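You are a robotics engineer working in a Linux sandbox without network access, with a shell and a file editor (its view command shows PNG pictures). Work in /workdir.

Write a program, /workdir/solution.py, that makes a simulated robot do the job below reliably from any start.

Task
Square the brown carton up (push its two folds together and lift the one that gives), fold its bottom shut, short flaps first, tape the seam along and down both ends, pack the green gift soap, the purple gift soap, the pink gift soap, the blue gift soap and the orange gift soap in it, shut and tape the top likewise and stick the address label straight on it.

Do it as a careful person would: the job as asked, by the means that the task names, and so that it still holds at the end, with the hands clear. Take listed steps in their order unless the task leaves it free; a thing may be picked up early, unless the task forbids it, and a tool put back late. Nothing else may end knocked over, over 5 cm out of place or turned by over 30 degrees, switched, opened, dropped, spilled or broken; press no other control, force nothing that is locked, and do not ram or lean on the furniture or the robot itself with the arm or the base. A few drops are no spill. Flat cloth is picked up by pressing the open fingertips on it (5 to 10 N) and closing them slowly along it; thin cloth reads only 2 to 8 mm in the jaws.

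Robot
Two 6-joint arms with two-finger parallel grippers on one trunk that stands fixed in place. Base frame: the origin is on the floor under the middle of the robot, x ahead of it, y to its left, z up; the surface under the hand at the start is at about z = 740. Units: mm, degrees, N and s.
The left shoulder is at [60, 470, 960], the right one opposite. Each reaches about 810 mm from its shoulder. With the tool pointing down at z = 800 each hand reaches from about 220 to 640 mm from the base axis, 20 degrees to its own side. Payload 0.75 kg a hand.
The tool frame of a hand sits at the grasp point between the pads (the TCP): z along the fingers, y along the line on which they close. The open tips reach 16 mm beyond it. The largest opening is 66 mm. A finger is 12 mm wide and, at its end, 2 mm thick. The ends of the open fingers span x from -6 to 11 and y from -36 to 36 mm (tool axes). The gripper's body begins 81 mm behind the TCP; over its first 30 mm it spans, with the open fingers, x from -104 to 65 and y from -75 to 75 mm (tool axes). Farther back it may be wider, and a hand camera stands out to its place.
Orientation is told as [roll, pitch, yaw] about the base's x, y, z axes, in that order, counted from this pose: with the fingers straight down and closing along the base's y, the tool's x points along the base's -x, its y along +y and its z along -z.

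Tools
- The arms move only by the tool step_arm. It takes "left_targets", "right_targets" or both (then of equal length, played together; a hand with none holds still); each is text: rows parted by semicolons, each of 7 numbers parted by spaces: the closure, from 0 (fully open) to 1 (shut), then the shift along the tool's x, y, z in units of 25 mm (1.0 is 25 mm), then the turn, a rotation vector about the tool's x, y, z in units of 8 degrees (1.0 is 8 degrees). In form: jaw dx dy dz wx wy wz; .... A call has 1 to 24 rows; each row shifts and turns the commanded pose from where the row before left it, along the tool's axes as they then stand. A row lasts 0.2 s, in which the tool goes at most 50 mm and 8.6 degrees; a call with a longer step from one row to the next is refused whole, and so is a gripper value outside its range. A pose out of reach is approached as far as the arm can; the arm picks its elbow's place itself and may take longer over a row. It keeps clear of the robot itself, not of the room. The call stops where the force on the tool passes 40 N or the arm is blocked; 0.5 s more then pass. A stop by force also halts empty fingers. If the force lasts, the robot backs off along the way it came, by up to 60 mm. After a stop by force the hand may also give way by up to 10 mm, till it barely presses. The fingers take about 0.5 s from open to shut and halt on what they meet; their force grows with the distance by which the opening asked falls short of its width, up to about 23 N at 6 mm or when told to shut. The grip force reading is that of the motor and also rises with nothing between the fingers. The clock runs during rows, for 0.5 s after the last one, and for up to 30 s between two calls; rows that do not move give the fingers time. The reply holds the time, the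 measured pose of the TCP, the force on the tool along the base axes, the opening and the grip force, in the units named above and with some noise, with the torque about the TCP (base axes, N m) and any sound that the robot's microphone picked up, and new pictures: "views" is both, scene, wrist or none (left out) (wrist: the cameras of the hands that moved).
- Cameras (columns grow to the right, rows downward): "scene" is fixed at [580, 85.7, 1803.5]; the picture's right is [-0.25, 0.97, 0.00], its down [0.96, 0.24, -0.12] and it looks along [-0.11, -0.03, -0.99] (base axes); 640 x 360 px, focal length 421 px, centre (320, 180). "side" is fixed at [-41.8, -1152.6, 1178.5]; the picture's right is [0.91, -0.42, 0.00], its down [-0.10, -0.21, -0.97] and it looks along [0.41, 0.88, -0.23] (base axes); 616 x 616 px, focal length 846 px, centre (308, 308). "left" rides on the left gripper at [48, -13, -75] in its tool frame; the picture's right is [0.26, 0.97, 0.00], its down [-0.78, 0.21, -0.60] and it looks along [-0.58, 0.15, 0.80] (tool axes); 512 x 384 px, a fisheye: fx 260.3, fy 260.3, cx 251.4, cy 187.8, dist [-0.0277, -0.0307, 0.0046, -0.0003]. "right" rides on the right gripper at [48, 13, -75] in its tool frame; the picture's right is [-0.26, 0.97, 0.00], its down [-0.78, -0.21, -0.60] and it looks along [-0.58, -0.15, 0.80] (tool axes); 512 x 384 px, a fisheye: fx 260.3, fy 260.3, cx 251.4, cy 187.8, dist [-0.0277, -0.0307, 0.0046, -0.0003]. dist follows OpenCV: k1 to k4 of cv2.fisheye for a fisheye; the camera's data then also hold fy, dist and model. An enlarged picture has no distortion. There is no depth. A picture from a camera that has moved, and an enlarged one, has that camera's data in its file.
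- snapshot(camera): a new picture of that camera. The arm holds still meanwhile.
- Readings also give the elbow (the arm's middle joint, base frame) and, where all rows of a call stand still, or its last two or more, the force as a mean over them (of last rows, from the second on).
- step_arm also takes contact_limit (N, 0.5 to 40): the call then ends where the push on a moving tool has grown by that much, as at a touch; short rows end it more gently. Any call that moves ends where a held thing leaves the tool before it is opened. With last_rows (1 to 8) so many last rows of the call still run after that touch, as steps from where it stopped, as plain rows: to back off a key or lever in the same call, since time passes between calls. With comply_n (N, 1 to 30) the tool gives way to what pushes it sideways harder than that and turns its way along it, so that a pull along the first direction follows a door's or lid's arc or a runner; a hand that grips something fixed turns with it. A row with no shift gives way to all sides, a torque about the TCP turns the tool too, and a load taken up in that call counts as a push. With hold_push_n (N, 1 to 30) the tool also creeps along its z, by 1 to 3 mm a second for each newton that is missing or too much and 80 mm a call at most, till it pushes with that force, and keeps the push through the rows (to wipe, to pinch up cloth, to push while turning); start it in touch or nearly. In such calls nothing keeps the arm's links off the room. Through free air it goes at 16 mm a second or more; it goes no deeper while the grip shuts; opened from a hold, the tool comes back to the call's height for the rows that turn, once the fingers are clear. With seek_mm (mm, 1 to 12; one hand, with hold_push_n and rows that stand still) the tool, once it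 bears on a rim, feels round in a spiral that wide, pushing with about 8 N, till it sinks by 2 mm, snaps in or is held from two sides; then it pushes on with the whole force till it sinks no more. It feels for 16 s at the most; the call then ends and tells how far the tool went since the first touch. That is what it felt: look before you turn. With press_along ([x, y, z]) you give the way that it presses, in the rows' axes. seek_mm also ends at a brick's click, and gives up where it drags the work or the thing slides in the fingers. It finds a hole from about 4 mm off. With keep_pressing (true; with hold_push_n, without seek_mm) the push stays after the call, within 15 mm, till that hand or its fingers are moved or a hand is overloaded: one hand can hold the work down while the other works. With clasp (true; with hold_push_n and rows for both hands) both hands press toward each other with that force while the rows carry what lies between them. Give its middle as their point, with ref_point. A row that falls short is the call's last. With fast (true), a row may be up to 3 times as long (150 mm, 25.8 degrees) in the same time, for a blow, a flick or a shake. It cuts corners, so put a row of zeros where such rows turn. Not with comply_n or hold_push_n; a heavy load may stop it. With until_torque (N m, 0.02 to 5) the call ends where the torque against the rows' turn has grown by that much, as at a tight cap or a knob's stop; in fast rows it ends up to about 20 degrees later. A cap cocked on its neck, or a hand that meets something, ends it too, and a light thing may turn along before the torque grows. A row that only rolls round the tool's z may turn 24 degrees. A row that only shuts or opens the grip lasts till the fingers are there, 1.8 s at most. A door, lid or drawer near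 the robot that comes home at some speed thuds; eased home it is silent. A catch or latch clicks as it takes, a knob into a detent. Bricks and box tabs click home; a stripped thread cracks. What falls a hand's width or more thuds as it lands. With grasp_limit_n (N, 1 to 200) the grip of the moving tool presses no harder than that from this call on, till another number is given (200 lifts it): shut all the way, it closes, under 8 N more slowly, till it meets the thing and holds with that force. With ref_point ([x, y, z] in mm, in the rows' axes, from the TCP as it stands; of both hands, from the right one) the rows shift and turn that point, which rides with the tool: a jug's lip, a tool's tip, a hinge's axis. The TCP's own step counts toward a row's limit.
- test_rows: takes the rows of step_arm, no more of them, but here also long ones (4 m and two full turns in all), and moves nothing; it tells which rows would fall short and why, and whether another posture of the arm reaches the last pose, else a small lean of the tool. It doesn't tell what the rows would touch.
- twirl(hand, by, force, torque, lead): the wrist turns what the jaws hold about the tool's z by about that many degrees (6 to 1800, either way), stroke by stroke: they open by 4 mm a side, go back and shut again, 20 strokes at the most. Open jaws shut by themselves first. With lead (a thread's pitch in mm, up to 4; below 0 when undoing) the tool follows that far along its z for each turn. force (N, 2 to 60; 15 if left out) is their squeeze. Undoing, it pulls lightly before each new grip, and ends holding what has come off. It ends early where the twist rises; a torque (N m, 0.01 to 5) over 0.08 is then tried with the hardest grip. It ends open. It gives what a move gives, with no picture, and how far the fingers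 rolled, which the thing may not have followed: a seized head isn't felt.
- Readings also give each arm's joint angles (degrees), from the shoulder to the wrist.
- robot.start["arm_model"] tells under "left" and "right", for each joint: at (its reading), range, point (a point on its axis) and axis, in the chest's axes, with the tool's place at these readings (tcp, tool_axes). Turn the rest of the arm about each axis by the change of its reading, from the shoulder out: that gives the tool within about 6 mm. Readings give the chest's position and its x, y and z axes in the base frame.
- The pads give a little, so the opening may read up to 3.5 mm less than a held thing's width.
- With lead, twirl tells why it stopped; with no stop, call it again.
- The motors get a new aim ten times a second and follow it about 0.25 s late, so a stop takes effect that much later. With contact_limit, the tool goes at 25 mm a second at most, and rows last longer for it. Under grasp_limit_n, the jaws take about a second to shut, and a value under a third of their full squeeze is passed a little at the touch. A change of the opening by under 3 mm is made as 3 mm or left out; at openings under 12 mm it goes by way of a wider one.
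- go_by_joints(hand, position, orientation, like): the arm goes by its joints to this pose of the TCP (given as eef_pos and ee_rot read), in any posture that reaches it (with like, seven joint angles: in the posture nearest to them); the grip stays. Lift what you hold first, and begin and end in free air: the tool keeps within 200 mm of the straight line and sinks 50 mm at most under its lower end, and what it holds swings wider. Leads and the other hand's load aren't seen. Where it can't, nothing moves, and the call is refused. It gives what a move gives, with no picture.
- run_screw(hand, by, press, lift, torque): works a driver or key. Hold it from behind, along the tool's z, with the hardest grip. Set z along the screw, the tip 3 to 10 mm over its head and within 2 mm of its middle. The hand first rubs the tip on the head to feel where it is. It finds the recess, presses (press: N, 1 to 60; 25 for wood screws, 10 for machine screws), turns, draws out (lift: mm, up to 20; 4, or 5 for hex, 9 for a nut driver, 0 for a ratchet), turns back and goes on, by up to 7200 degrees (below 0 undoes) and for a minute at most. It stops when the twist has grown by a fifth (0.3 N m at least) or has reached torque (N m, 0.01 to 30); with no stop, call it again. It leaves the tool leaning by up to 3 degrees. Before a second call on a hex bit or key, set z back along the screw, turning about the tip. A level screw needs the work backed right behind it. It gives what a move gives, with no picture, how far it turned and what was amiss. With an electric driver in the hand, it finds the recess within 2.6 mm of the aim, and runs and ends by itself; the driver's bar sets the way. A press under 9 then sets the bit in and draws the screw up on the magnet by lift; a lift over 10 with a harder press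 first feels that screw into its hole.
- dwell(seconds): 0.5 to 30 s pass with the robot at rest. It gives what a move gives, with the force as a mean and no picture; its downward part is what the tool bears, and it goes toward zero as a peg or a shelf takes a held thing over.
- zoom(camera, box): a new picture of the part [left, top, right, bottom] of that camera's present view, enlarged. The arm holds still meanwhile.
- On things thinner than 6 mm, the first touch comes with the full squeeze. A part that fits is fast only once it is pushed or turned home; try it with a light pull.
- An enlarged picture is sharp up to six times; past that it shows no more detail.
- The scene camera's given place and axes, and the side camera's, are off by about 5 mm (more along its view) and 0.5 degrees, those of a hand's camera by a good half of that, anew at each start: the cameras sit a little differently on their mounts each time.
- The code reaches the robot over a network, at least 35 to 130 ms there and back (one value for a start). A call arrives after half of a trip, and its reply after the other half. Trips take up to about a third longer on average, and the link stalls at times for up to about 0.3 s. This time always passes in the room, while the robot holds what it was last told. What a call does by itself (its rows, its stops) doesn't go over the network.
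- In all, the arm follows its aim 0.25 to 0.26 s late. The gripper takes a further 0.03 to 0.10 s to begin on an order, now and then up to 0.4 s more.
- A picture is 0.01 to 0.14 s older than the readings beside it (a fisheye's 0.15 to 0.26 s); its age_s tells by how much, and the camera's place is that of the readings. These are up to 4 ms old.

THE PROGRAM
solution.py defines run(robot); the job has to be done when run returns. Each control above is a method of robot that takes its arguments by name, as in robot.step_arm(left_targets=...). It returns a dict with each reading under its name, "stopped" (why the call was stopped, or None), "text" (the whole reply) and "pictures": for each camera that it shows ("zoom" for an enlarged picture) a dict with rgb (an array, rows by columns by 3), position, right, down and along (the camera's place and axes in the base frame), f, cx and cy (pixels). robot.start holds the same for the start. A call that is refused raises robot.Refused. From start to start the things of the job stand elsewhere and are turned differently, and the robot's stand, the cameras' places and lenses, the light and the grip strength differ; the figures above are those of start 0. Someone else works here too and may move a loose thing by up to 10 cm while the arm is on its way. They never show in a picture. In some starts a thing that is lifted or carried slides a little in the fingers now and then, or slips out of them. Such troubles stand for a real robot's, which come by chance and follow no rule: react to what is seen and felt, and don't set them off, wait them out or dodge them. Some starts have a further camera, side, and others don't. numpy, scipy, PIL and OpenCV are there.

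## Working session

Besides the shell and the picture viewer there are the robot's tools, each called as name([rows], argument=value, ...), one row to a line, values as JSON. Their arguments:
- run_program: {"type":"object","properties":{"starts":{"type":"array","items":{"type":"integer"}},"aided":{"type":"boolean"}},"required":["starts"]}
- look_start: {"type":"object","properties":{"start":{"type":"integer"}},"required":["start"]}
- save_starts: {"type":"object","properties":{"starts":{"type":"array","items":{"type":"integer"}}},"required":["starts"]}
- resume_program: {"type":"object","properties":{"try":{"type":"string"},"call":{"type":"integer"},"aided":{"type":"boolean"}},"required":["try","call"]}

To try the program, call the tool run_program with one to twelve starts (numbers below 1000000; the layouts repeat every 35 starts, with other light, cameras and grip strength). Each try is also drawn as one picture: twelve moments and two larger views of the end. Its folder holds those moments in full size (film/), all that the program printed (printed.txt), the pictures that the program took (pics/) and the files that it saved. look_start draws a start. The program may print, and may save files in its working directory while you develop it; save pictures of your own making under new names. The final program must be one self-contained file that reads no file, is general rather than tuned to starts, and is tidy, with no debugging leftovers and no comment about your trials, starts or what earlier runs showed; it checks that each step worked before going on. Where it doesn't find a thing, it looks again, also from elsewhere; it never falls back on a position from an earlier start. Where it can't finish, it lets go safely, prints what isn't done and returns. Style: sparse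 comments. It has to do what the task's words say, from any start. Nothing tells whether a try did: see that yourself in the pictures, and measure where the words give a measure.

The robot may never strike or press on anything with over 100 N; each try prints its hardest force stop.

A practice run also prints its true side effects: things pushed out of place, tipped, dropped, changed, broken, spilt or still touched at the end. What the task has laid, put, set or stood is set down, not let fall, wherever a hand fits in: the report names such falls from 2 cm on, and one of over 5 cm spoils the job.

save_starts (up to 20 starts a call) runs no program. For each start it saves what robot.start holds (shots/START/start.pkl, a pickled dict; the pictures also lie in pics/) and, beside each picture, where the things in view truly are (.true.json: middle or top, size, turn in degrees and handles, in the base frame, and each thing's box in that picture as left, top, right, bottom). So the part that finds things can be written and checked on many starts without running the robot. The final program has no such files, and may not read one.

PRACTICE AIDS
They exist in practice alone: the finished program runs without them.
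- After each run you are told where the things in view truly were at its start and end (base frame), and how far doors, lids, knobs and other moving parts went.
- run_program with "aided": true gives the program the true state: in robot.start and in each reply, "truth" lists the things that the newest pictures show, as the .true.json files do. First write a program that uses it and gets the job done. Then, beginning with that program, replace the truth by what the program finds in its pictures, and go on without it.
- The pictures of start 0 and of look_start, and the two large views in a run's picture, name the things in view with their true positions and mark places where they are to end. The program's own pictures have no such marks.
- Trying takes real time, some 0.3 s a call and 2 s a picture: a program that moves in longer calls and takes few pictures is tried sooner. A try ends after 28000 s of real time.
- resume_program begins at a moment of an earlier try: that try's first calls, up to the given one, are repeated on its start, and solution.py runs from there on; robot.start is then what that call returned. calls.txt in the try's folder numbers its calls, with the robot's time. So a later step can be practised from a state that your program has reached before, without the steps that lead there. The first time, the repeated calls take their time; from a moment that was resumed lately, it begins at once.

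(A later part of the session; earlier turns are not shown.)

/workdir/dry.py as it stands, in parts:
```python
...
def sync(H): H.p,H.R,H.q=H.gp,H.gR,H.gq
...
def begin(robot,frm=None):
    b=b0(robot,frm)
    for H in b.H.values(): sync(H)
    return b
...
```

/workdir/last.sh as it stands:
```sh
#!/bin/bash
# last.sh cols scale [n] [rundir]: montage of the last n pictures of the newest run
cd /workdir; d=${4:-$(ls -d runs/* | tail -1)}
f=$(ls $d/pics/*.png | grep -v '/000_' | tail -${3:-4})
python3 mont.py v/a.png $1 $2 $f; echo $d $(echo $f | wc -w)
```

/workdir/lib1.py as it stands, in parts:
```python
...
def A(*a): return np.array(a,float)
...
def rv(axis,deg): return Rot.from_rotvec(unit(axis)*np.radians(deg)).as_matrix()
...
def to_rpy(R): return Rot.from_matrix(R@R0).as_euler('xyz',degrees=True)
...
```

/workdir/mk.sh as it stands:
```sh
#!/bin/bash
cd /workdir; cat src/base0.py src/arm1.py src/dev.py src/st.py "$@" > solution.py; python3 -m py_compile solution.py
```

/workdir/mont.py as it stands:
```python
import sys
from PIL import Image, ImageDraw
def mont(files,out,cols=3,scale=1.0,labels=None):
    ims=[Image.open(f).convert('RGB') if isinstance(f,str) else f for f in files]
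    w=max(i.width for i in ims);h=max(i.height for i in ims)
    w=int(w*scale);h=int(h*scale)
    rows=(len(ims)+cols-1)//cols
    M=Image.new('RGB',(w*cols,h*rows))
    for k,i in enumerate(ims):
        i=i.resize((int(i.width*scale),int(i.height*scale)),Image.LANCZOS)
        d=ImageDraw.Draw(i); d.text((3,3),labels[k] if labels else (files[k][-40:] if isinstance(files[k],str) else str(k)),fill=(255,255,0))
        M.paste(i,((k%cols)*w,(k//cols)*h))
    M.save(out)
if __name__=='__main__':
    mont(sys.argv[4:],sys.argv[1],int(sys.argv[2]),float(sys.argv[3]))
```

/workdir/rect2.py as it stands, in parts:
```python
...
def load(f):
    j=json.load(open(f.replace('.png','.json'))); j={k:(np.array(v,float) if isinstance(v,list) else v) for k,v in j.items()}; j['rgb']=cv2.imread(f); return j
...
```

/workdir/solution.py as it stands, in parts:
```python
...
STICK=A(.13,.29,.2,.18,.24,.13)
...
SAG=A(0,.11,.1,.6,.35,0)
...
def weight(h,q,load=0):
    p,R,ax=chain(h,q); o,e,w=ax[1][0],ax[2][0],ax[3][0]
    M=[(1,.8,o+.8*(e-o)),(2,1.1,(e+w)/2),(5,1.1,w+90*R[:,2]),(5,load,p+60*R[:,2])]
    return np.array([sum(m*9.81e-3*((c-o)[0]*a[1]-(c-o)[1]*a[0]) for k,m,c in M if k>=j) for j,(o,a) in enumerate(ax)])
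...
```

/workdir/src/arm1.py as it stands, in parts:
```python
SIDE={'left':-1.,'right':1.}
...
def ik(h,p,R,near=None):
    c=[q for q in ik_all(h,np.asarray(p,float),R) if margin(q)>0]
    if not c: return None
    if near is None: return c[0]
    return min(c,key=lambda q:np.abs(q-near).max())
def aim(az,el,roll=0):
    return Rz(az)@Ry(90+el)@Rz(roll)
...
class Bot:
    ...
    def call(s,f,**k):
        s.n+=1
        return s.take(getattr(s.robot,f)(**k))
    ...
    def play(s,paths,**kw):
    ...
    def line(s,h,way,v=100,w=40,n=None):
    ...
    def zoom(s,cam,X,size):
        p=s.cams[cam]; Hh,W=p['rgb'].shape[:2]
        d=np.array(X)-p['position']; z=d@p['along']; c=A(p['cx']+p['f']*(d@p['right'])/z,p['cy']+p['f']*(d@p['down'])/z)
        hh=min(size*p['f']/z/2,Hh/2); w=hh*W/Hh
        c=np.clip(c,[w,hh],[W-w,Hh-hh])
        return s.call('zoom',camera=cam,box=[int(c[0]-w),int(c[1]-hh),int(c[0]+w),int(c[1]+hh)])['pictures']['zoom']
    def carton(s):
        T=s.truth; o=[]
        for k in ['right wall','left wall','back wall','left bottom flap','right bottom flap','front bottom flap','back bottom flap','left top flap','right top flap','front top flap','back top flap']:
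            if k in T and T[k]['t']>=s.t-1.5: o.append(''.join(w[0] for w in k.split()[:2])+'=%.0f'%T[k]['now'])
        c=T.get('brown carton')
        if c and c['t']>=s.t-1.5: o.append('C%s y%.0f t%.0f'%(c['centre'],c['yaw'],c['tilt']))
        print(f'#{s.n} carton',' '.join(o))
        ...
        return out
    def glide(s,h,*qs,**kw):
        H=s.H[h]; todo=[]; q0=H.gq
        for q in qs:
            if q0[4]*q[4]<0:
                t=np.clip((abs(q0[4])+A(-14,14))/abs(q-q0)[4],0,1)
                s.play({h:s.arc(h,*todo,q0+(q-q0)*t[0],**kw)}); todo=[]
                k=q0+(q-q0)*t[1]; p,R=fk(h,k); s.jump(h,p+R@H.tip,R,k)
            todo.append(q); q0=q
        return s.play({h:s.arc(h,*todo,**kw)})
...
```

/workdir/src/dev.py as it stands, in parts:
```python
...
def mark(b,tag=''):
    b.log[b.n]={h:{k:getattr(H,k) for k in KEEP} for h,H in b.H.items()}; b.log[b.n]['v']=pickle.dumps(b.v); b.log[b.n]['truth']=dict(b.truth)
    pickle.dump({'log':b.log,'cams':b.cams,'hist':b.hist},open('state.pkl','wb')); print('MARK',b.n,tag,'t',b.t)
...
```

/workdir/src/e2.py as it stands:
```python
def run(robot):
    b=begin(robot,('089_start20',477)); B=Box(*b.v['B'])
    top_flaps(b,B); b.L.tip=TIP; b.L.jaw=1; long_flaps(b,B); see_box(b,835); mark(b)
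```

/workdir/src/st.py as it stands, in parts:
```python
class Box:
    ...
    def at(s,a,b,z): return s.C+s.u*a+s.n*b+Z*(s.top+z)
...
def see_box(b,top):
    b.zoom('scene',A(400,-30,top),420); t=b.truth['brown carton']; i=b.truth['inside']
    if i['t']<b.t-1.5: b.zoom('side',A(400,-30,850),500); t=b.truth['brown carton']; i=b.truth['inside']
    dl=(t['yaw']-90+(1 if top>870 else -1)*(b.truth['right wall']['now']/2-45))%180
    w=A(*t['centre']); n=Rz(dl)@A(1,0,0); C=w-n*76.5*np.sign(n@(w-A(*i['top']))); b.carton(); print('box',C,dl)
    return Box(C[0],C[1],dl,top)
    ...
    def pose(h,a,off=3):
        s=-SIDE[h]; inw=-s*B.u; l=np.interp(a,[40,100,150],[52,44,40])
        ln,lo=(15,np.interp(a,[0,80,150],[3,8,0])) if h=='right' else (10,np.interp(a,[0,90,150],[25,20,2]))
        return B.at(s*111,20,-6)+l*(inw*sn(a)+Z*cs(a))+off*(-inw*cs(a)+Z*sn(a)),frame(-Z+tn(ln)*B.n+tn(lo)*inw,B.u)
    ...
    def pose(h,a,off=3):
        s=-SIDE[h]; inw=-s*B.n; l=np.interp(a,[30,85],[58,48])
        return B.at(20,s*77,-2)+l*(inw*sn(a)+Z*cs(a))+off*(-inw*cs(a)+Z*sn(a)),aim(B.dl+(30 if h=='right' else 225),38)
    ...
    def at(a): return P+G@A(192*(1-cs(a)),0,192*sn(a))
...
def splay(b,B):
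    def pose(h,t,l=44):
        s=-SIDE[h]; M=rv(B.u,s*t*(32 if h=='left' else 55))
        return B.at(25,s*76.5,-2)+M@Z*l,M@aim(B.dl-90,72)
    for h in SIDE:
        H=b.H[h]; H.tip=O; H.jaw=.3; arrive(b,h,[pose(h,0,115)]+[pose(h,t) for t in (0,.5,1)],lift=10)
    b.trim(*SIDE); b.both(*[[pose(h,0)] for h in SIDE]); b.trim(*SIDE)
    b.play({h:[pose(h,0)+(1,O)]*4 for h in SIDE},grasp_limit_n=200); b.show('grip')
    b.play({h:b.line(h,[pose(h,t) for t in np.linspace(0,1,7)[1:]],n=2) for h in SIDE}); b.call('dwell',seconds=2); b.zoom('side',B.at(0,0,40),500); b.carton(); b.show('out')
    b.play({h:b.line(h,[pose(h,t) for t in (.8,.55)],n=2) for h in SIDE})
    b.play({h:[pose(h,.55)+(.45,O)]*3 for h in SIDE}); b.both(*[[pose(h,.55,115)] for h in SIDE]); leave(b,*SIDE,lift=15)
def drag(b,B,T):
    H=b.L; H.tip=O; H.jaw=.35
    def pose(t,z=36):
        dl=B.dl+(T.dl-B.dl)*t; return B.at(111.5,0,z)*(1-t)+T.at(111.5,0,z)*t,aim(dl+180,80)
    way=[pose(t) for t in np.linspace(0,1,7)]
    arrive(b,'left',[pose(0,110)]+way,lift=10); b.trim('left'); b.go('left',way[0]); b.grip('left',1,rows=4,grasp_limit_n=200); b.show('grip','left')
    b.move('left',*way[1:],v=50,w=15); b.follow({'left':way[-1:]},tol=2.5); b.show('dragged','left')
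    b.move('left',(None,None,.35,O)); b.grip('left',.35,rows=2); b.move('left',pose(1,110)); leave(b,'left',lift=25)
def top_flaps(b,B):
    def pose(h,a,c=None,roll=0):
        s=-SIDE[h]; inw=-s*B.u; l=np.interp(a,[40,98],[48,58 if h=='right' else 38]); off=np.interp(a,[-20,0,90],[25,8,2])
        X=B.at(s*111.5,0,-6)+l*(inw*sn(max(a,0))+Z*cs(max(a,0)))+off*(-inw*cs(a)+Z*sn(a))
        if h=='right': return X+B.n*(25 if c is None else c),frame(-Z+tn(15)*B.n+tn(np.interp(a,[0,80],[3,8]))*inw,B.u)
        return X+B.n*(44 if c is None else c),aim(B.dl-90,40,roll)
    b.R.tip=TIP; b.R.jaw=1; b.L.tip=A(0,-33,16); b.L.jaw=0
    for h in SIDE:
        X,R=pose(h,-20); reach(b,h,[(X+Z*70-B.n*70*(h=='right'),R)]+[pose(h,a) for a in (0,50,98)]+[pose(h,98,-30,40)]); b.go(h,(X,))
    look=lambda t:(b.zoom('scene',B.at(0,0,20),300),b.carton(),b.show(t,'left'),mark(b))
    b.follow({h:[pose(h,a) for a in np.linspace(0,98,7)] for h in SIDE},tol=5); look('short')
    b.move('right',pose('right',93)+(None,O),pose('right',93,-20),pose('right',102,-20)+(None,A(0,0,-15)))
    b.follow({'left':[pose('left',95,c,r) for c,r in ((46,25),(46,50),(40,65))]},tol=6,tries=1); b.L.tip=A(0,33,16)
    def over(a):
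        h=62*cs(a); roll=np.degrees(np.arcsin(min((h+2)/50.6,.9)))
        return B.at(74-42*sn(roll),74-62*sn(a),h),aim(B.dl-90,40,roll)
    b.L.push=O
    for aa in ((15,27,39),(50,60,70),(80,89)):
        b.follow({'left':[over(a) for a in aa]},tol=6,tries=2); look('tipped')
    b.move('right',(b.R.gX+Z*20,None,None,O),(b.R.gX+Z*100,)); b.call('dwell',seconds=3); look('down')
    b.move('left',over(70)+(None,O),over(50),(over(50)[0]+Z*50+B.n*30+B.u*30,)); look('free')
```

View /workdir/v/a.png

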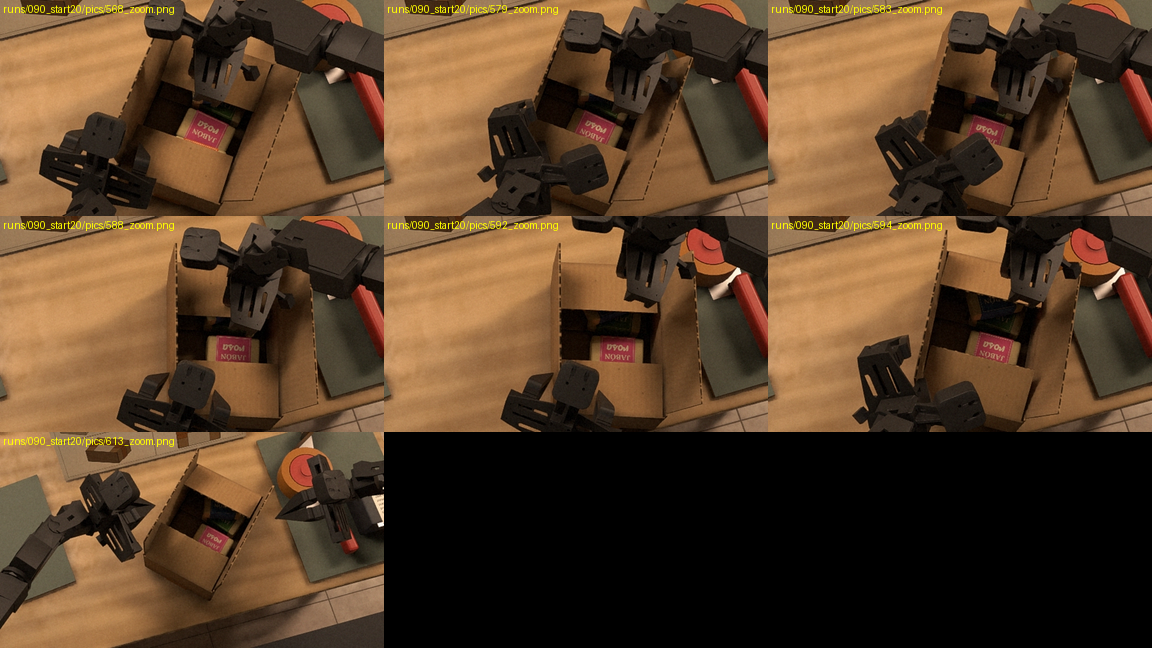

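```bash
cd /workdir; cat > t10.py <<'E'
import pickle,glob,numpy as np,runpy
M=runpy.run_path('solution.py'); weight=M['weight']; SAG=M['SAG']; STICK=M['STICK']; SL=M['STICK_LOAD']
np.set_printoptions(precision=2,suppress=True,linewidth=170)
import collections
D=collections.defaultdict(list)
for f in sorted(glob.glob('runs/*/state.pkl')):
    st=f.split('/')[1].split('_')[1]
    try: S=pickle.load(open(f,'rb'))
    except Exception: continue
    last={}
    for h in S.get('hist',[]):
        if not isinstance(h,dict) or h.get('qc') is None: continue
        k=h['h']
        if k in last and h['n']-last[k]['n']<=3:
            D[st,k].append((int(f[5:8]),h['q'],h['qc'],h['q']-last[k]['q'],h['lean'],h['gq']))
        last[k]=h
for (st,k),v in D.items():
    print(st,k,len(v))
    Q=np.array([x[1] for x in v]); C=np.array([x[2] for x in v]); dQ=np.array([x[3] for x in v]); L=np.array([x[4] for x in v]); G=np.array([weight(k,q) for q in Q])
    for j in range(6):
        m=(np.abs(dQ[:,j])>1.5)&(np.sign(dQ[:,j])==np.sign(L[:,j]))&(np.abs(Q[:,4])>15)&(np.abs(C-Q).max(1)<6)
        if m.sum()<12: continue
        s=np.sign(dQ[m,j]); g=G[m,j]; y=(C-Q)[m,j]
        X=np.c_[np.ones_like(g),-g,s,s*np.abs(g)] if j in(1,2) else np.c_[np.ones_like(g),-g,s] if j in(3,4) else np.c_[np.ones_like(g),s]
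        w=np.ones_like(y)
        for i in range(30):
            c=np.linalg.lstsq(X*w[:,None],y*w,rcond=None)[0]; r=y-X@c; w=1/np.sqrt(1+(r/.05)**2)
        r0=y-(-SAG[j]*g+(STICK[j]+SL[j]*np.abs(g))*s)
        print(' j',j,m.sum(),c,'mad %.2f'%np.median(np.abs(r)),'old: up %.2f down %.2f'%(np.median(r0[s<0]),np.median(r0[s>0])),'g %.1f..%.1f'%(g.min(),g.max()))
E
python3 t10.py
```

```text
start3 right 69
 j 0 44 [0.02 0.1 ] mad 0.10 old: up 0.07 down -0.01 g 0.0..0.0
 j 1 43 [-0.2   0.09  0.31  0.05] mad 0.07 old: up -0.08 down -0.04 g 1.0..11.4
 j 2 40 [-0.19  0.03  0.14  0.06] mad 0.13 old: up 0.13 down 0.08 g 3.2..5.3
 j 3 45 [-0.1   0.49  0.15] mad 0.12 old: up -0.07 down -0.15 g -0.6..0.1
 j 4 36 [-0.13 -0.01  0.18] mad 0.16 old: up -0.00 down -0.10 g -0.3..0.5
 j 5 45 [0.14 0.12] mad 0.16 old: up 0.08 down 0.12 g -0.0..0.0
start3 left 80
 j 0 45 [0.01 0.1 ] mad 0.09 old: up 0.03 down -0.03 g 0.0..0.0
 j 1 39 [-0.19  0.09  0.19  0.07] mad 0.07 old: up -0.03 down -0.09 g 0.4..10.8
 j 2 47 [-0.92 -0.08  1.51 -0.21] mad 0.15 old: up -0.03 down 0.05 g 4.2..5.5
 j 3 38 [-0.03 -0.29  0.19] mad 0.09 old: up -0.02 down -0.02 g -0.2..0.5
 j 4 43 [0.18 0.6  0.14] mad 0.09 old: up 0.20 down 0.05 g -0.1..0.7
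 j 5 37 [-0.05  0.21] mad 0.16 old: up -0.13 down 0.04 g -0.0..0.0
start20 right 801
 j 0 221 [0.05 0.09] mad 0.15 old: up 0.08 down 0.14 g 0.0..0.0
 j 1 279 [-0.47  0.06  0.37  0.06] mad 0.26 old: up -0.13 down 0.03 g 3.0..13.5
 j 2 301 [-0.06  0.08 -0.05  0.1 ] mad 0.24 old: up 0.03 down 0.07 g 1.4..5.6
 j 3 274 [0.03 0.86 0.08] mad 0.33 old: up 0.10 down -0.03 g -0.9..0.8
 j 4 277 [0.01 0.3  0.23] mad 0.25 old: up 0.05 down 0.00 g -0.9..1.0
 j 5 305 [0.05 0.1 ] mad 0.33 old: up 0.06 down -0.01 g -0.0..0.0
start20 left 696
 j 0 153 [0.07 0.14] mad 0.15 old: up 0.07 down 0.12 g 0.0..0.0
 j 1 226 [-0.28  0.01  0.23  0.07] mad 0.40 old: up 0.53 down 0.77 g 1.3..12.5
 j 2 229 [0.09 0.08 0.37 0.03] mad 0.24 old: up 0.04 down 0.25 g 2.0..5.4
 j 3 239 [ 0.06 -0.2   0.19] mad 0.33 old: up -0.08 down -0.08 g -0.8..0.4
 j 4 191 [-0.07  0.02  0.26] mad 0.25 old: up -0.04 down 0.02 g -0.4..0.9
 j 5 256 [0.08 0.17] mad 0.34 old: up 0.14 down 0.08 g -0.0..0.0
start8 left 63
 j 0 47 [-0.07  0.12] mad 0.09 old: up -0.05 down -0.08 g 0.0..0.0
 j 1 46 [0.14 0.12 0.3  0.05] mad 0.07 old: up 0.12 down 0.02 g 0.2..10.2
 j 2 40 [-0.78 -0.06  1.26 -0.17] mad 0.12 old: up 0.01 down 0.03 g 4.1..5.5
 j 3 47 [0.08 0.86 0.18] mad 0.19 old: up 0.09 down 0.07 g -0.8..0.3
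 j 4 32 [0.09 0.69 0.21] mad 0.08 old: up -0.03 down 0.00 g -0.1..0.8
 j 5 44 [0.04 0.03] mad 0.19 old: up 0.09 down -0.08 g -0.0..0.0
start8 right 63
 j 0 45 [-0.03  0.12] mad 0.06 old: up -0.02 down -0.03 g 0.0..0.0
 j 1 40 [-0.16  0.11  0.45  0.03] mad 0.09 old: up -0.12 down -0.16 g 2.2..12.7
 j 2 41 [-0.4   0.   -0.09  0.09] mad 0.16 old: up 0.14 down -0.00 g 4.3..5.5
 j 3 31 [0.04 1.08 0.15] mad 0.06 old: up 0.08 down 0.01 g -0.7..0.2
 j 4 43 [0.07 0.26 0.31] mad 0.14 old: up 0.08 down 0.13 g -0.3..0.7
 j 5 36 [0.03 0.17] mad 0.13 old: up -0.02 down 0.06 g -0.0..0.0
```

```bash
cd /workdir; python3 - <<'E'
import pickle,numpy as np,runpy
np.set_printoptions(precision=2,suppress=True,linewidth=170)
M=runpy.run_path('solution.py'); weight=M['weight']; SAG=M['SAG']; STICK=M['STICK']; SL=M['STICK_LOAD']
np.set_printoptions(precision=2,suppress=True,linewidth=170)
S=pickle.load(open('runs/089_start20/state.pkl','rb'))
for k in sorted(S['log'])[::3]: print(k,S['log'][k]['left']['bias'],S['log'][k]['left']['load'],S['log'][k]['right']['bias'])
for h in S['hist'][:44]:
    if h['h']=='left' and h['qc'] is not None:
        g=weight('left',h['q']); print(h['n'],h['lean'][1:3],g[1:3],'qc-q',(h['qc']-h['q'])[1:3],'model',(-SAG*g+(STICK+SL*abs(g))*h['lean'])[1:3],'err',(h['q']-h['gq'])[1:3],h['F'])
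E
```

```text
Traceback (most recent call last):
  File "<stdin>", line 6, in <module>
KeyError: 'load'
```

```bash
cd /workdir; python3 - <<'E'
import pickle,numpy as np,runpy
M=runpy.run_path('solution.py'); weight=M['weight']; SAG=M['SAG']; STICK=M['STICK']; SL=M['STICK_LOAD']
np.set_printoptions(precision=2,suppress=True,linewidth=170)
S=pickle.load(open('runs/089_start20/state.pkl','rb'))
for k in sorted(S['log'])[-24::3]: print(k,S['log'][k]['left']['bias'],S['log'][k]['left'].get('load'),S['log'][k]['right']['bias'])
for h in S['hist'][:40]:
    if h['h']=='left' and h['qc'] is not None:
        g=weight('left',h['q']); print(h['n'],h['lean'][1:3],g[1:3],'qc-q',(h['qc']-h['q'])[1:3],'model',(-SAG*g+(STICK+SL*abs(g))*h['lean'])[1:3],'err',(h['q']-h['gq'])[1:3],h['F'])
E
```

```text
300 [ 0.15  0.35  0.23 -0.18 -0.11  0.05] 0.0 [-0.05 -0.35  0.35  0.02 -0.12  0.06]
311 [ 0.15  0.35  0.23 -0.18 -0.11  0.05] 0.0 [-0.05 -0.35  0.35  0.02 -0.12  0.06]
329 [ 0.15  0.35  0.23 -0.18 -0.11  0.05] 0.0 [-0.14 -0.35  0.17 -0.09  0.02  0.18]
361 [ 0.02  0.35  0.26  0.07  0.17 -0.35] 0.0 [-0.18 -0.29  0.35 -0.    0.21 -0.19]
409 [ 0.15  0.35 -0.35 -0.35  0.35  0.34] 0 [-0.18 -0.29  0.35 -0.    0.21 -0.19]
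443 [ 0.2   0.35  0.35 -0.12 -0.35  0.07] 0 [-0.18 -0.29  0.35 -0.    0.21 -0.19]
502 [ 0.19  0.35 -0.02  0.35 -0.21 -0.21] 0 [ 0.02 -0.08  0.22  0.11 -0.35 -0.04]
518 [ 0.19  0.35 -0.02  0.35 -0.21 -0.21] 0 [ 0.02 -0.08  0.22  0.11 -0.35 -0.04]
444 [ 1. -1.] [9.46 4.9 ] qc-q [ 0.82 -0.49] model [-0.23 -0.91] err [-0.71 -0.07] [-7.9 10.4 -1.8]
448 [ 1. -1.] [9.47 4.89] qc-q [ 0.8  -0.54] model [-0.23 -0.91] err [-0.69 -0.02] [-3.9  3.   0.7]
449 [ 1. -1.] [9.47 4.89] qc-q [ 0.8  -0.54] model [-0.23 -0.91] err [-0.69 -0.02] [-2.4  3.6  0.8]
450 [1. 1.] [9.69 4.55] qc-q [ 1.02 -0.21] model [-0.24 -0.05] err [-0.92  0.51] [ 1.8 -1.7  5. ]
451 [ 1. -1.] [9.71 4.55] qc-q [ 0.9  -1.18] model [-0.24 -0.86] err [-0.8   0.31] [-7.1 10.2 -0.9]
452 [ 1. -1.] [9.72 4.57] qc-q [ 0.92 -1.05] model [-0.24 -0.86] err [-0.81 -0.04] [-8.  10.7  0.3]
453 [ 1. -1.] [9.74 4.57] qc-q [ 0.82 -0.83] model [-0.25 -0.86] err [-0.72 -0.26] [-7.86  9.33  0.16]
454 [-1.  1.] [8.02 4.21] qc-q [-0.39 -0.39] model [-1.61 -0.03] err [-0.89  0.13] [ 2.7 -3.5  1.5]
457 [ 1. -1.] [8.64 4.47] qc-q [ 1.08 -1.31] model [-0.19 -0.85] err [-0.92  0.24] [-8.2  8.5  0.3]
458 [ 1. -1.] [8.65 4.47] qc-q [ 0.97 -1.08] model [-0.19 -0.85] err [-0.81  0.01] [-8.18  8.39  0.06]
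459 [-1. -1.] [7.88 4.89] qc-q [-0.36 -1.22] model [-1.59 -0.91] err [-0.9   0.09] [-0.8 -0.9 -7.5]
460 [-1. -1.] [6.32 5.44] qc-q [-0.39 -0.64] model [-1.33 -0.99] err [-0.6  -0.58] [ 2.2 -3.4 -2.7]
462 [ 1. -1.] [10.04  4.93] qc-q [ 1.   -1.02] model [-0.26 -0.91] err [-0.92 -0.12] [-6.7 12.1 -2.1]
463 [1. 1.] [10.05  4.93] qc-q [ 0.97 -0.24] model [-0.26 -0.07] err [-0.89  0.02] [-0.7 -1.3  4.8]
464 [1. 1.] [10.04  4.92] qc-q [ 0.98 -0.5 ] model [-0.26 -0.07] err [-0.9   0.29] [ 0.3 -2.8  2.6]
465 [1. 1.] [10.29  4.65] qc-q [ 0.88 -0.01] model [-0.28 -0.06] err [-0.81 -0.19] [ 0.6 -2.4  4.2]
466 [1. 1.] [10.3   4.64] qc-q [0.68 0.06] model [-0.28 -0.06] err [-0.61 -0.13] [-0.4 -0.4  2.9]
467 [1. 1.] [10.28  4.62] qc-q [ 0.63 -0.29] model [-0.28 -0.05] err [-0.56  0.32] [ 3.4 -4.8  2.3]
468 [1. 1.] [10.28  4.62] qc-q [ 0.64 -0.3 ] model [-0.28 -0.05] err [-0.57  0.32] [ 3.06 -4.28  2.55]
469 [ 1. -1.] [11.25  4.71] qc-q [ 0.62 -1.46] model [-0.33 -0.88] err [-0.6   0.66] [-9.7 16.1 -3.4]
470 [ 1. -1.] [11.26  4.71] qc-q [ 0.61 -1.29] model [-0.33 -0.88] err [-0.49  0.5 ] [-8.6 15.7 -1.8]
471 [ 1. -1.] [11.27  4.71] qc-q [ 0.61 -1.08] model [-0.33 -0.88] err [-0.39  0.31] [-7.9 14.6 -1.5]
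472 [ 1. -1.] [11.28  4.71] qc-q [ 0.69 -1.07] model [-0.33 -0.88] err [-0.37  0.34] [-7.9 15.7 -0.6]
473 [ 1. -1.] [11.29  4.72] qc-q [ 0.28 -0.86] model [-0.33 -0.88] err [-0.26  0.05] [-0.4  1.3  0.3]
474 [ 1. -1.] [11.28  4.72] qc-q [ 0.34 -0.97] model [-0.33 -0.88] err [-0.32  0.16] [-0.81  1.18  0.76]
475 [-1. -1.] [11.14  4.91] qc-q [-1.35 -0.66] model [-2.13 -0.91] err [-0.44 -0.17] [-0.4 -1.5 -6.4]
476 [-1. -1.] [8.13 5.  ] qc-q [-0.51 -0.6 ] model [-1.63 -0.92] err [-0.79 -0.25] [ 3.3 -6.4 -0.4]
```

```bash
cd /workdir
python3 - <<'E'
s=open('src/arm1.py').read()
s=s.replace("""        H=s.H[h]; todo=[]; q0=H.gq
        for q in qs:""","""        H=s.H[h]; todo=[]; q0=H.gq; H.bias=np.zeros(6); s.sync(h)
        for q in qs:""")
s=s.replace("    def glide(s","""    def sync(s,h):
        H=s.H[h]; q=ik(h,H.cp,H.cR,H.gq)
        s.call('go_by_joints',hand=h,position=[float(x) for x in H.cp],orientation=[float(x) for x in to_rpy(H.cR)],like=[float(x) for x in np.insert(q,2,0)])
    def glide(s""")
open('src/arm1.py','w').write(s)
s=open('src/st.py').read()
s=s.replace("M=rv(B.u,s*t*(32 if h=='left' else 55))","M=rv(B.u,s*np.interp(t,[0,1,2,3],[0,62,-20,10] if h=='left' else [0,58,30,30]))").replace("[pose(h,t) for t in (0,.5,1)],lift=10)","[pose(h,t) for t in (0,.5,1,1.5,2)],lift=10)")
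s=s.replace("for t in np.linspace(0,1,7)[1:]],n=2) for h in SIDE}); b.call('dwell',seconds=2)","for t in np.linspace(0,1,9)[1:]],n=2) for h in SIDE}); b.call('dwell',seconds=2)")
s=s.replace("for t in (.8,.55)],n=2) for h in SIDE})","for t in np.linspace(1,2,10)[1:]],n=2) for h in SIDE}); b.call('dwell',seconds=2); b.zoom('side',B.at(0,0,40),500); b.carton(); b.play({h:b.line(h,[pose(h,t) for t in (2.3,2.6,3)],n=2) for h in SIDE})").replace("pose(h,.55)","pose(h,3)").replace("pose(h,.55,115)","pose(h,3,115)")
s=s.replace("return B.at(25,s*76.5,-2)+M@Z*l,M@aim(B.dl-90,72)","return B.at(25,s*76.5,-2)+M@Z*l,M@aim(B.dl-90,62)")
s=s.replace("""((46,25),(46,50),(40,65))]},tol=6,tries=1); b.L.tip=A(0,33,16)""","""((46,25),(46,50),(40,65),(25,65),(10,65),(-3,65))]},tol=6,tries=2); look('tipped'); b.L.tip=A(0,33,16)""")
s=s.replace("""    b.L.push=O
    for aa in ((15,27,39),(50,60,70),(80,89)):""","""    for aa in ((50,60,70),(80,89)):""")
open('src/st.py','w').write(s)
open('src/e2.py','w').write('''def run(robot):
    b=begin(robot,('080_start20',443)); B=Box(418,26,90,835)
    splay(b,B); B=see_box(b,835); mark(b); drag(b,B,Box(405,-70,52,835)); B=see_box(b,835); b.v['B']=(*B.C[:2],B.dl,B.top); mark(b)
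    top_flaps(b,B)
''')
E
./mk.sh src/e2.py; BOX=405,-70,52 python3 dry.py; rm -f v/a.png
```

```text
  !line 393/426 left margin 45 q6 1 step 36 [ 35.9  23.5 132.8 -30.7 -44.3  89. ] [393.  141.3 853.7]
  !line 393/426 right margin 38 q6 2 step 46 [ 44.2  24.7 124.4 -22.8 -32.7  86.7] [393.  -87.8 856.3]
  !line 394/426 left margin 33 q6 1 step 42 [ 61.6  37.3  76.8 -35.7  72.6  69.6] [393.   87.5 874.3]Traceback (most recent call last):
  File "/workdir/dry.py", line 28, in <module>
    M['run'](Fake()); print('dry ok')
    ~~~~~~~~^^^^^^^^
  File "/workdir/solution.py", line 426, in run
    splay(b,B); B=see_box(b,835); mark(b); drag(b,B,Box(405,-70,52,835)); B=see_box(b,835); b.v['B']=(*B.C[:2],B.dl,B.top); mark(b)
    ~~~~~^^^^^
  File "/workdir/solution.py", line 394, in splay
    b.play({h:b.line(h,[pose(h,t) for t in np.linspace(1,2,10)[1:]],n=2) for h in SIDE}); b.call('dwell',seconds=2); b.zoom('side',B.at(0,0,40),500); b.carton(); b.play({h:b.line(h,[pose(h,t) for t in (2.3,2.6,3)],n=2) for h in SIDE})
    ~~~~~~^^^^^^^^^^^^^^^^^^^^^^^^^^^^^^^^^^^^^^^^^^^^^^^^^^^^^^^^^^^^^^^^^^^^^^^^^^^^^^
  File "/workdir/dry.py", line 11, in play
    H=s.H[h]; rows=s.rows(H,v); Q=np.array([H.gq]+[w['gq'] for w in rows])
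                   ~~~~~~^^^^^
  File "/workdir/solution.py", line 107, in rows
    assert np.abs(q-q0).max()<60,('branch',H.name,q0,q)
           ^^^^^^^^^^^^^^^^^^^^^
AssertionError: ('branch', 'right', array([ 49.9,  20.4, 114.9,  32. ,  -1.2,  27.4]), array([ 50.4,  20.4, 113.9, -55.9,   2. , 114.9]))
```

resume_program(try="080_start20", call=443, aided=true)

```text
start 20: the program crashed; ended at 658 s after 15 calls; force stops 0; side effects: parcel back top is still touched; parcel front top is still touched; picture: runs/091_start20/film.png
truly, at the start (base frame, mm): brown carton middle [478.0, 74.0, 742.0], turned -85.0 degrees; green gift soap middle [615.0, 306.0, 764.0], turned 100.0 degrees; brown carton inside top [438.0, 70.0, 818.0], turned -85.0 degrees; purple gift soap middle [602.0, 415.0, 764.0], turned 93.0 degrees; pink gift soap middle [531.0, 296.0, 764.0], turned 95.0 degrees; blue gift soap middle [517.0, 405.0, 764.0], turned 102.0 degrees; orange gift soap middle [440.0, 340.0, 764.0], turned 99.0 degrees; address label middle [372.0, -438.0, 824.0], turned -89.0 degrees; brown carton back bottom flap middle [408.0, -83.0, 751.0], turned to 0.0 degrees (shut 90.0, open 0.0); brown carton right bottom flap middle [415.0, -118.0, 744.0], turned to -0.0 degrees (shut 90.0, open 0.0); brown carton front bottom flap middle [394.0, 66.0, 742.0], turned to 0.0 degrees (shut 90.0, open 0.0); brown carton back wall middle [491.0, -76.0, 751.0], turned to 178.0 degrees (shut 90.0, open 0.0); brown carton left bottom flap middle [395.0, 101.0, 748.0], turned to 0.0 degrees (shut 90.0, open 0.0); brown carton right wall middle [495.0, -111.0, 744.0], turned to 2.0 degrees (shut 90.0, open 0.0); soap board middle [524.0, 351.0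, 744.0], turned 97.0 degrees; brown carton left wall middle [474.0, 109.0, 748.0], turned to 2.0 degrees (shut 90.0, open 0.0)
truly, at the end (base frame, mm): brown carton middle [422.0, 102.0, 787.0], turned -2.0 degrees; green gift soap middle [478.0, -1.0, 762.0], turned 84.0 degrees; brown carton inside top [419.0, 25.0, 748.0], turned -2.0 degrees; purple gift soap middle [367.0, 6.0, 762.0], turned 89.0 degrees; pink gift soap middle [421.0, 5.0, 759.0], turned 84.0 degrees; blue gift soap middle [492.0, 12.0, 792.0], turned 116.0 degrees; orange gift soap middle [366.0, 6.0, 792.0], turned 91.0 degrees; address label middle [372.0, -439.0, 824.0], turned -89.0 degrees; brown carton back top flap middle [421.0, -82.0, 856.0], turned to -52.8 degrees (shut 90.0, open 0.0); brown carton front top flap middle [423.0, 135.0, 853.0], turned to -58.6 degrees (shut 90.0, open 0.0); brown carton back wall middle [422.0, -52.0, 787.0], turned to 92.3 degrees (shut 90.0, open 0.0); brown carton front bottom flap middle [421.0, 64.0, 742.0], turned to 90.1 degrees (shut 90.0, open 0.0); brown carton left top flap middle [310.0, 29.0, 867.0], turned to 0.0 degrees (shut 90.0, open 0.0); brown carton back bottom flap middle [424.0, -14.0, 742.0], turned to 90.1 degrees (shut 90.0, open 0.0); brown carton left wall middle [310.0, 29.0, 787.0], turned to 87.7 degrees (shut 90.0, open 0.0); brown carton left bottom flap middle [349.0, 29.0, 745.0], turned to 89.8 degrees (shut 90.0, open 0.0)
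truly, parts that move: brown carton back bottom flap turns from 90 (shut) to 0 (open) degrees: 0 at the start, 0 to 90.1 on the way, 90.1 at the end; brown carton right bottom flap turns from 90 (shut) to 0 (open) degrees: -0 at the start, -0 to -0 on the way, -0 at the end; brown carton front bottom flap turns from 90 (shut) to 0 (open) degrees: 0 at the start, 0 to 90.1 on the way, 90.1 at the end; brown carton back wall turns from 90 (shut) to 0 (open) degrees: 178 at the start, 92.3 to 178 on the way, 92.3 at the end; brown carton left bottom flap turns from 90 (shut) to 0 (open) degrees: 0 at the start, 0 to 89.8 on the way, 89.8 at the end; brown carton right wall turns from 90 (shut) to 0 (open) degrees: 2 at the start, 2 to 87.6 on the way, 87.6 at the end; brown carton left wall turns from 90 (shut) to 0 (open) degrees: 2 at the start, 2 to 87.7 on the way, 87.7 at the end; brown carton front top flap turns from 90 (shut) to 0 (open) degrees: 0.5 at the start, -58.6 to 0.5 on the way, -58.6 at the end
#455 grip l X [388.8  98.9 877.5] err [-4.2 -3.6  0.5] push [0. 0. 0.] F [-0.1 -2.2 -3.1] gap 2.5
#455 grip r X [393.9 -48.8 878.1] err [0.9 1.7 1.1] push [0. 0. 0.] F [-3.4 -6.3  0.8] gap 3.4
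#458 carton lw=88 bw=92 lb=90 fb=90 bb=90 lt=0 ft=-59 bt=-53 C[422.0, 102.0, 787.0] y-2 t90
#458 out l X [382.4 130.7 856.8] err [-10.6 -10.6   3.1] push [0. 0. 0.] F [-2.8 -2.8  8.6] gap 2.5
#458 out r X [403.1 -91.8 861. ] err [10.1 -4.   4.7] push [0. 0. 0.] F [3.4 2.6 5.9] gap 3.4
Traceback (most recent call last):
  File "solution.py", line 426, in run
    splay(b,B); B=see_box(b,835); mark(b); drag(b,B,Box(405,-70,52,835)); B=see_box(b,835); b.v['B']=(*B.C[:2],B.dl,B.top); mark(b)
    ~~~~~^^^^^
  File "solution.py", line 394, in splay
    b.play({h:b.line(h,[pose(h,t) for t in np.linspace(1,2,10)[1:]],n=2) for h in SIDE}); b.call('dwell',seconds=2); b.zoom('side',B.at(0,0,40),500); b.carton(); b.play({h:b.line(h,[pose(h,t) for t in (2.3,2.6,3)],n=2) for h in SIDE})
    ~~~~~~^^^^^^^^^^^^^^^^^^^^^^^^^^^^^^^^^^^^^^^^^^^^^^^^^^^^^^^^^^^^^^^^^^^^^^^^^^^^^^
  File "solution.py", line 117, in play
    paths={h:s.rows(s.H[h],v) for h,v in paths.items()}
             ~~~~~~^^^^^^^^^^
  File "solution.py", line 107, in rows
    assert np.abs(q-q0).max()<60,('branch',H.name,q0,q)
           ^^^^^^^^^^^^^^^^^^^^^
AssertionError: ('branch', 'right', array([ 49.9,  20.4, 114.9,  32. ,  -1.2,  27.4]), array([ 50.4,  20.4, 113.9, -55.9,   2. , 114.9]))
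```

```bash
cd /workdir; ./last.sh 3 0.6 6
```

```text
runs/091_start20 2
```

View /workdir/v/a.png

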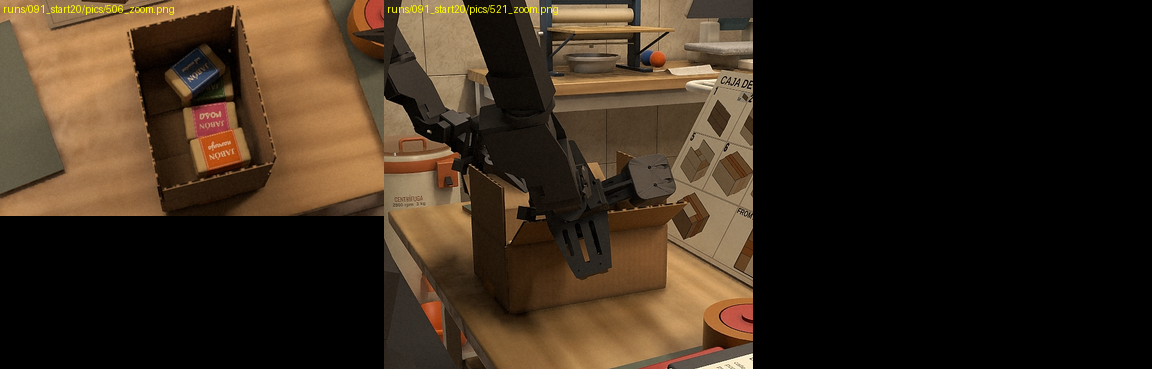

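```bash
cd /workdir; sed -i 's/return B.at(25,s\*76.5,-2)+M@Z\*l,M@aim(B.dl-90,62)/return B.at(45,s*76.5,-2)+M@Z*l,M@aim(B.dl-90,86)/' src/st.py; ./mk.sh src/e2.py; BOX=418,22,90 python3 dry.py 2>&1 | head -5; rm -f v/a.png
```

```text
Traceback (most recent call last):
  File "/workdir/dry.py", line 28, in <module>
    M['run'](Fake()); print('dry ok')
    ~~~~~~~~^^^^^^^^
  File "/workdir/solution.py", line 427, in run
```

resume_program(try="080_start20", call=443, aided=true)

```text
start 20: the program ran to its end; ended at 757 s after 94 calls; force stops 0; side effects: parcel front top is still touched; picture: runs/092_start20/film.png
truly, at the start (base frame, mm): brown carton middle [478.0, 74.0, 742.0], turned -85.0 degrees; green gift soap middle [615.0, 306.0, 764.0], turned 100.0 degrees; brown carton inside top [438.0, 70.0, 818.0], turned -85.0 degrees; purple gift soap middle [602.0, 415.0, 764.0], turned 93.0 degrees; pink gift soap middle [531.0, 296.0, 764.0], turned 95.0 degrees; blue gift soap middle [517.0, 405.0, 764.0], turned 102.0 degrees; orange gift soap middle [440.0, 340.0, 764.0], turned 99.0 degrees; address label middle [372.0, -438.0, 824.0], turned -89.0 degrees; brown carton back bottom flap middle [408.0, -83.0, 751.0], turned to 0.0 degrees (shut 90.0, open 0.0); brown carton right bottom flap middle [415.0, -118.0, 744.0], turned to -0.0 degrees (shut 90.0, open 0.0); brown carton front bottom flap middle [394.0, 66.0, 742.0], turned to 0.0 degrees (shut 90.0, open 0.0); brown carton back wall middle [491.0, -76.0, 751.0], turned to 178.0 degrees (shut 90.0, open 0.0); brown carton left bottom flap middle [395.0, 101.0, 748.0], turned to 0.0 degrees (shut 90.0, open 0.0); brown carton right wall middle [495.0, -111.0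, 744.0], turned to 2.0 degrees (shut 90.0, open 0.0); soap board middle [524.0, 351.0, 744.0], turned 97.0 degrees; brown carton left wall middle [474.0, 109.0, 748.0], turned to 2.0 degrees (shut 90.0, open 0.0)
truly, at the end (base frame, mm): brown carton middle [447.0, -9.0, 787.0], turned -39.0 degrees; green gift soap middle [430.0, -124.0, 762.0], turned 47.0 degrees; brown carton inside top [399.0, -68.0, 748.0], turned -39.0 degrees; purple gift soap middle [344.0, -53.0, 762.0], turned 53.0 degrees; pink gift soap middle [388.0, -85.0, 758.0], turned 47.0 degrees; blue gift soap middle [450.0, -122.0, 792.0], turned 79.0 degrees; orange gift soap middle [344.0, -53.0, 792.0], turned 54.0 degrees; address label middle [372.0, -439.0, 824.0], turned -89.0 degrees; brown carton left top flap middle [344.0, -23.0, 830.0], turned to 88.2 degrees (shut 90.0, open 0.0); brown carton right top flap middle [458.0, -118.0, 834.0], turned to 82.3 degrees (shut 90.0, open 0.0); brown carton front top flap middle [433.0, -26.0, 864.0], turned to 35.3 degrees (shut 90.0, open 0.0); brown carton back top flap middle [343.0, -146.0, 867.0], turned to -28.7 degrees (shut 90.0, open 0.0); brown carton left wall middle [314.0, 0.0, 787.0], turned to 87.7 degrees (shut 90.0, open 0.0); brown carton right wall middle [488.0, -140.0, 787.0], turned to 87.7 degrees (shut 90.0, open 0.0); brown carton back wall middle [355.0, -132.0, 787.0], turned to 92.3 degrees (shut 90.0, open 0.0); brown carton left bottom flap middle [344.0, -23.0, 745.0], turned to 89.7 degrees (shut 90.0, open 0.0)
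truly, parts that move: brown carton back bottom flap turns from 90 (shut) to 0 (open) degrees: 0 at the start, 0 to 90.1 on the way, 90 at the end; brown carton right bottom flap turns from 90 (shut) to 0 (open) degrees: -0 at the start, -0 to 89.7 on the way, 89.7 at the end; brown carton front bottom flap turns from 90 (shut) to 0 (open) degrees: 0 at the start, 0 to 90.1 on the way, 90 at the end; brown carton back wall turns from 90 (shut) to 0 (open) degrees: 178 at the start, 92.3 to 178 on the way, 92.3 at the end; brown carton left bottom flap turns from 90 (shut) to 0 (open) degrees: 0 at the start, 0 to 89.8 on the way, 89.7 at the end; brown carton right wall turns from 90 (shut) to 0 (open) degrees: 2 at the start, 2 to 87.7 on the way, 87.7 at the end; brown carton left wall turns from 90 (shut) to 0 (open) degrees: 2 at the start, 2 to 87.7 on the way, 87.7 at the end; brown carton front top flap turns from 90 (shut) to 0 (open) degrees: 0.5 at the start, -57.7 to 90.3 on the way, 35.3 at the end
#453 grip l X [370.3 100.1 874.3] err [-2.7 -2.4 -2.7] push [0. 0. 0.] F [ 1.2 -2.   3.6] gap 2.5
#453 grip r X [372.8 -50.8 876.8] err [-0.2 -0.3 -0.2] push [0. 0. 0.] F [-4.2 -6.5  2.6] gap 3.6
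#456 carton lw=88 bw=92 lb=90 fb=90 bb=90 lt=0 ft=-58 bt=-55 C[421.0, 98.0, 788.0] y-2 t90
#456 out l X [359.2 136.5 847.2] err [-13.8  -4.8  -6.5] push [0. 0. 0.] F [-0.3 -2.9  1.6] gap 3.2
#456 out r X [381.3 -91.4 860.2] err [ 8.3 -3.6  3.9] push [0. 0. 0.] F [ 2.2 -0.1  8.1] gap 3.1
#459 carton lw=88 bw=92 lb=90 fb=90 bb=90 lt=0 ft=16 bt=-30 C[418.0, 100.0, 787.0] y-2 t90
#464 carton lw=88 bw=92 lb=90 bb=90 lt=0 rt=1 ft=-4 bt=-29 C[417.0, 100.0, 787.0] y-2 t90
box [415.9  23.5 787. ] 89.2
MARK 464  t 669.9
#472 grip l X [304.9  24.5 870.1] err [ 0.5 -0.6 -0.9] push [0. 0. 0.] F [-5.3 10.2  0.8] gap 2.5
#476 dragged l X [315.9  -3.2 869.2] err [-1.2 -1.8 -1.8] push [-2.6  1.6  3.8] F [-2.9  5.7 -0.4] gap 2.5
#481 carton rw=88 lw=88 bw=92 bb=90 lt=1 rt=1 ft=-4 bt=-29 C[448.0, -8.0, 787.0] y-39 t90
box [401.1 -68.4 787. ] 52.150000000000006
MARK 481  t 693.7
#510 carton rw=88 lw=88 bw=92 rb=90 fb=90 lt=105 rt=104 ft=-4 C[448.0, -9.0, 787.0] y-39 t90
#510 short l X [369.   11.4 823.1] err [-0.9 -0.1 -2.6] push [ 3.9 -6.8 -7.6] F [ 4.  -4.4  3.4] gap 65.5
MARK 510  t 726.3
#521 carton rw=88 lw=88 bw=92 rb=90 lt=96 rt=106 ft=35 bt=-29 C[448.0, -9.0, 787.0] y-39 t90
#521 tipped l X [349.1 -22.8 828.5] err [7.5 3.2 0.9] push [ -0.8 -13.1  -5.7] F [ 1.7 16.3  5.6] gap 65.8
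MARK 521  t 738.6
#527 carton rw=88 lw=88 bw=92 rb=90 lt=89 rt=106 ft=62 bt=-29 C[446.0, -9.0, 787.0] y-39 t90
#527 tipped l X [368.  -24.  860.1] err [ 0.5 -1.7  3.9] push [ 2.1 -4.4 -9.8] F [-0.6  8.6  9.4] gap 65.9
MARK 527  t 743.5
#532 carton rw=88 lw=88 bw=92 rb=90 lt=90 rt=106 ft=90 bt=-29 C[446.0, -9.0, 787.0] y-39 t90
#532 tipped l X [347.  -18.9 837.9] err [-5.  -3.8  1.8] push [  2.9  -4.9 -13.2] F [-0.3 -0.4 10.1] gap 65.7
MARK 532  t 747.4
#535 carton lw=88 bw=92 lb=90 bb=90 lt=90 rt=90 ft=90 bt=-29 C[446.0, -9.0, 787.0] y-39 t90
#535 down l X [347.  -18.7 838. ] err [-5.  -3.6  1.9] push [  2.9  -4.9 -13.2] F [ 0.4  0.4 11.9] gap 65.7
MARK 535  t 753.5
#537 carton rw=88 lw=88 bw=92 lb=90 lt=88 rt=82 ft=35 bt=-29 C[447.0, -9.0, 787.0] y-39 t90
#537 free l X [378.5  18.1 923.9] err [-2.5 -0.6 -1. ] push [0. 0. 0.] F [  4.3 -12.9  -6.1] gap 65.7
MARK 537  t 756.8
```

```bash
cd /workdir; ./last.sh 3 0.6 6
```

```text
runs/092_start20 6
```

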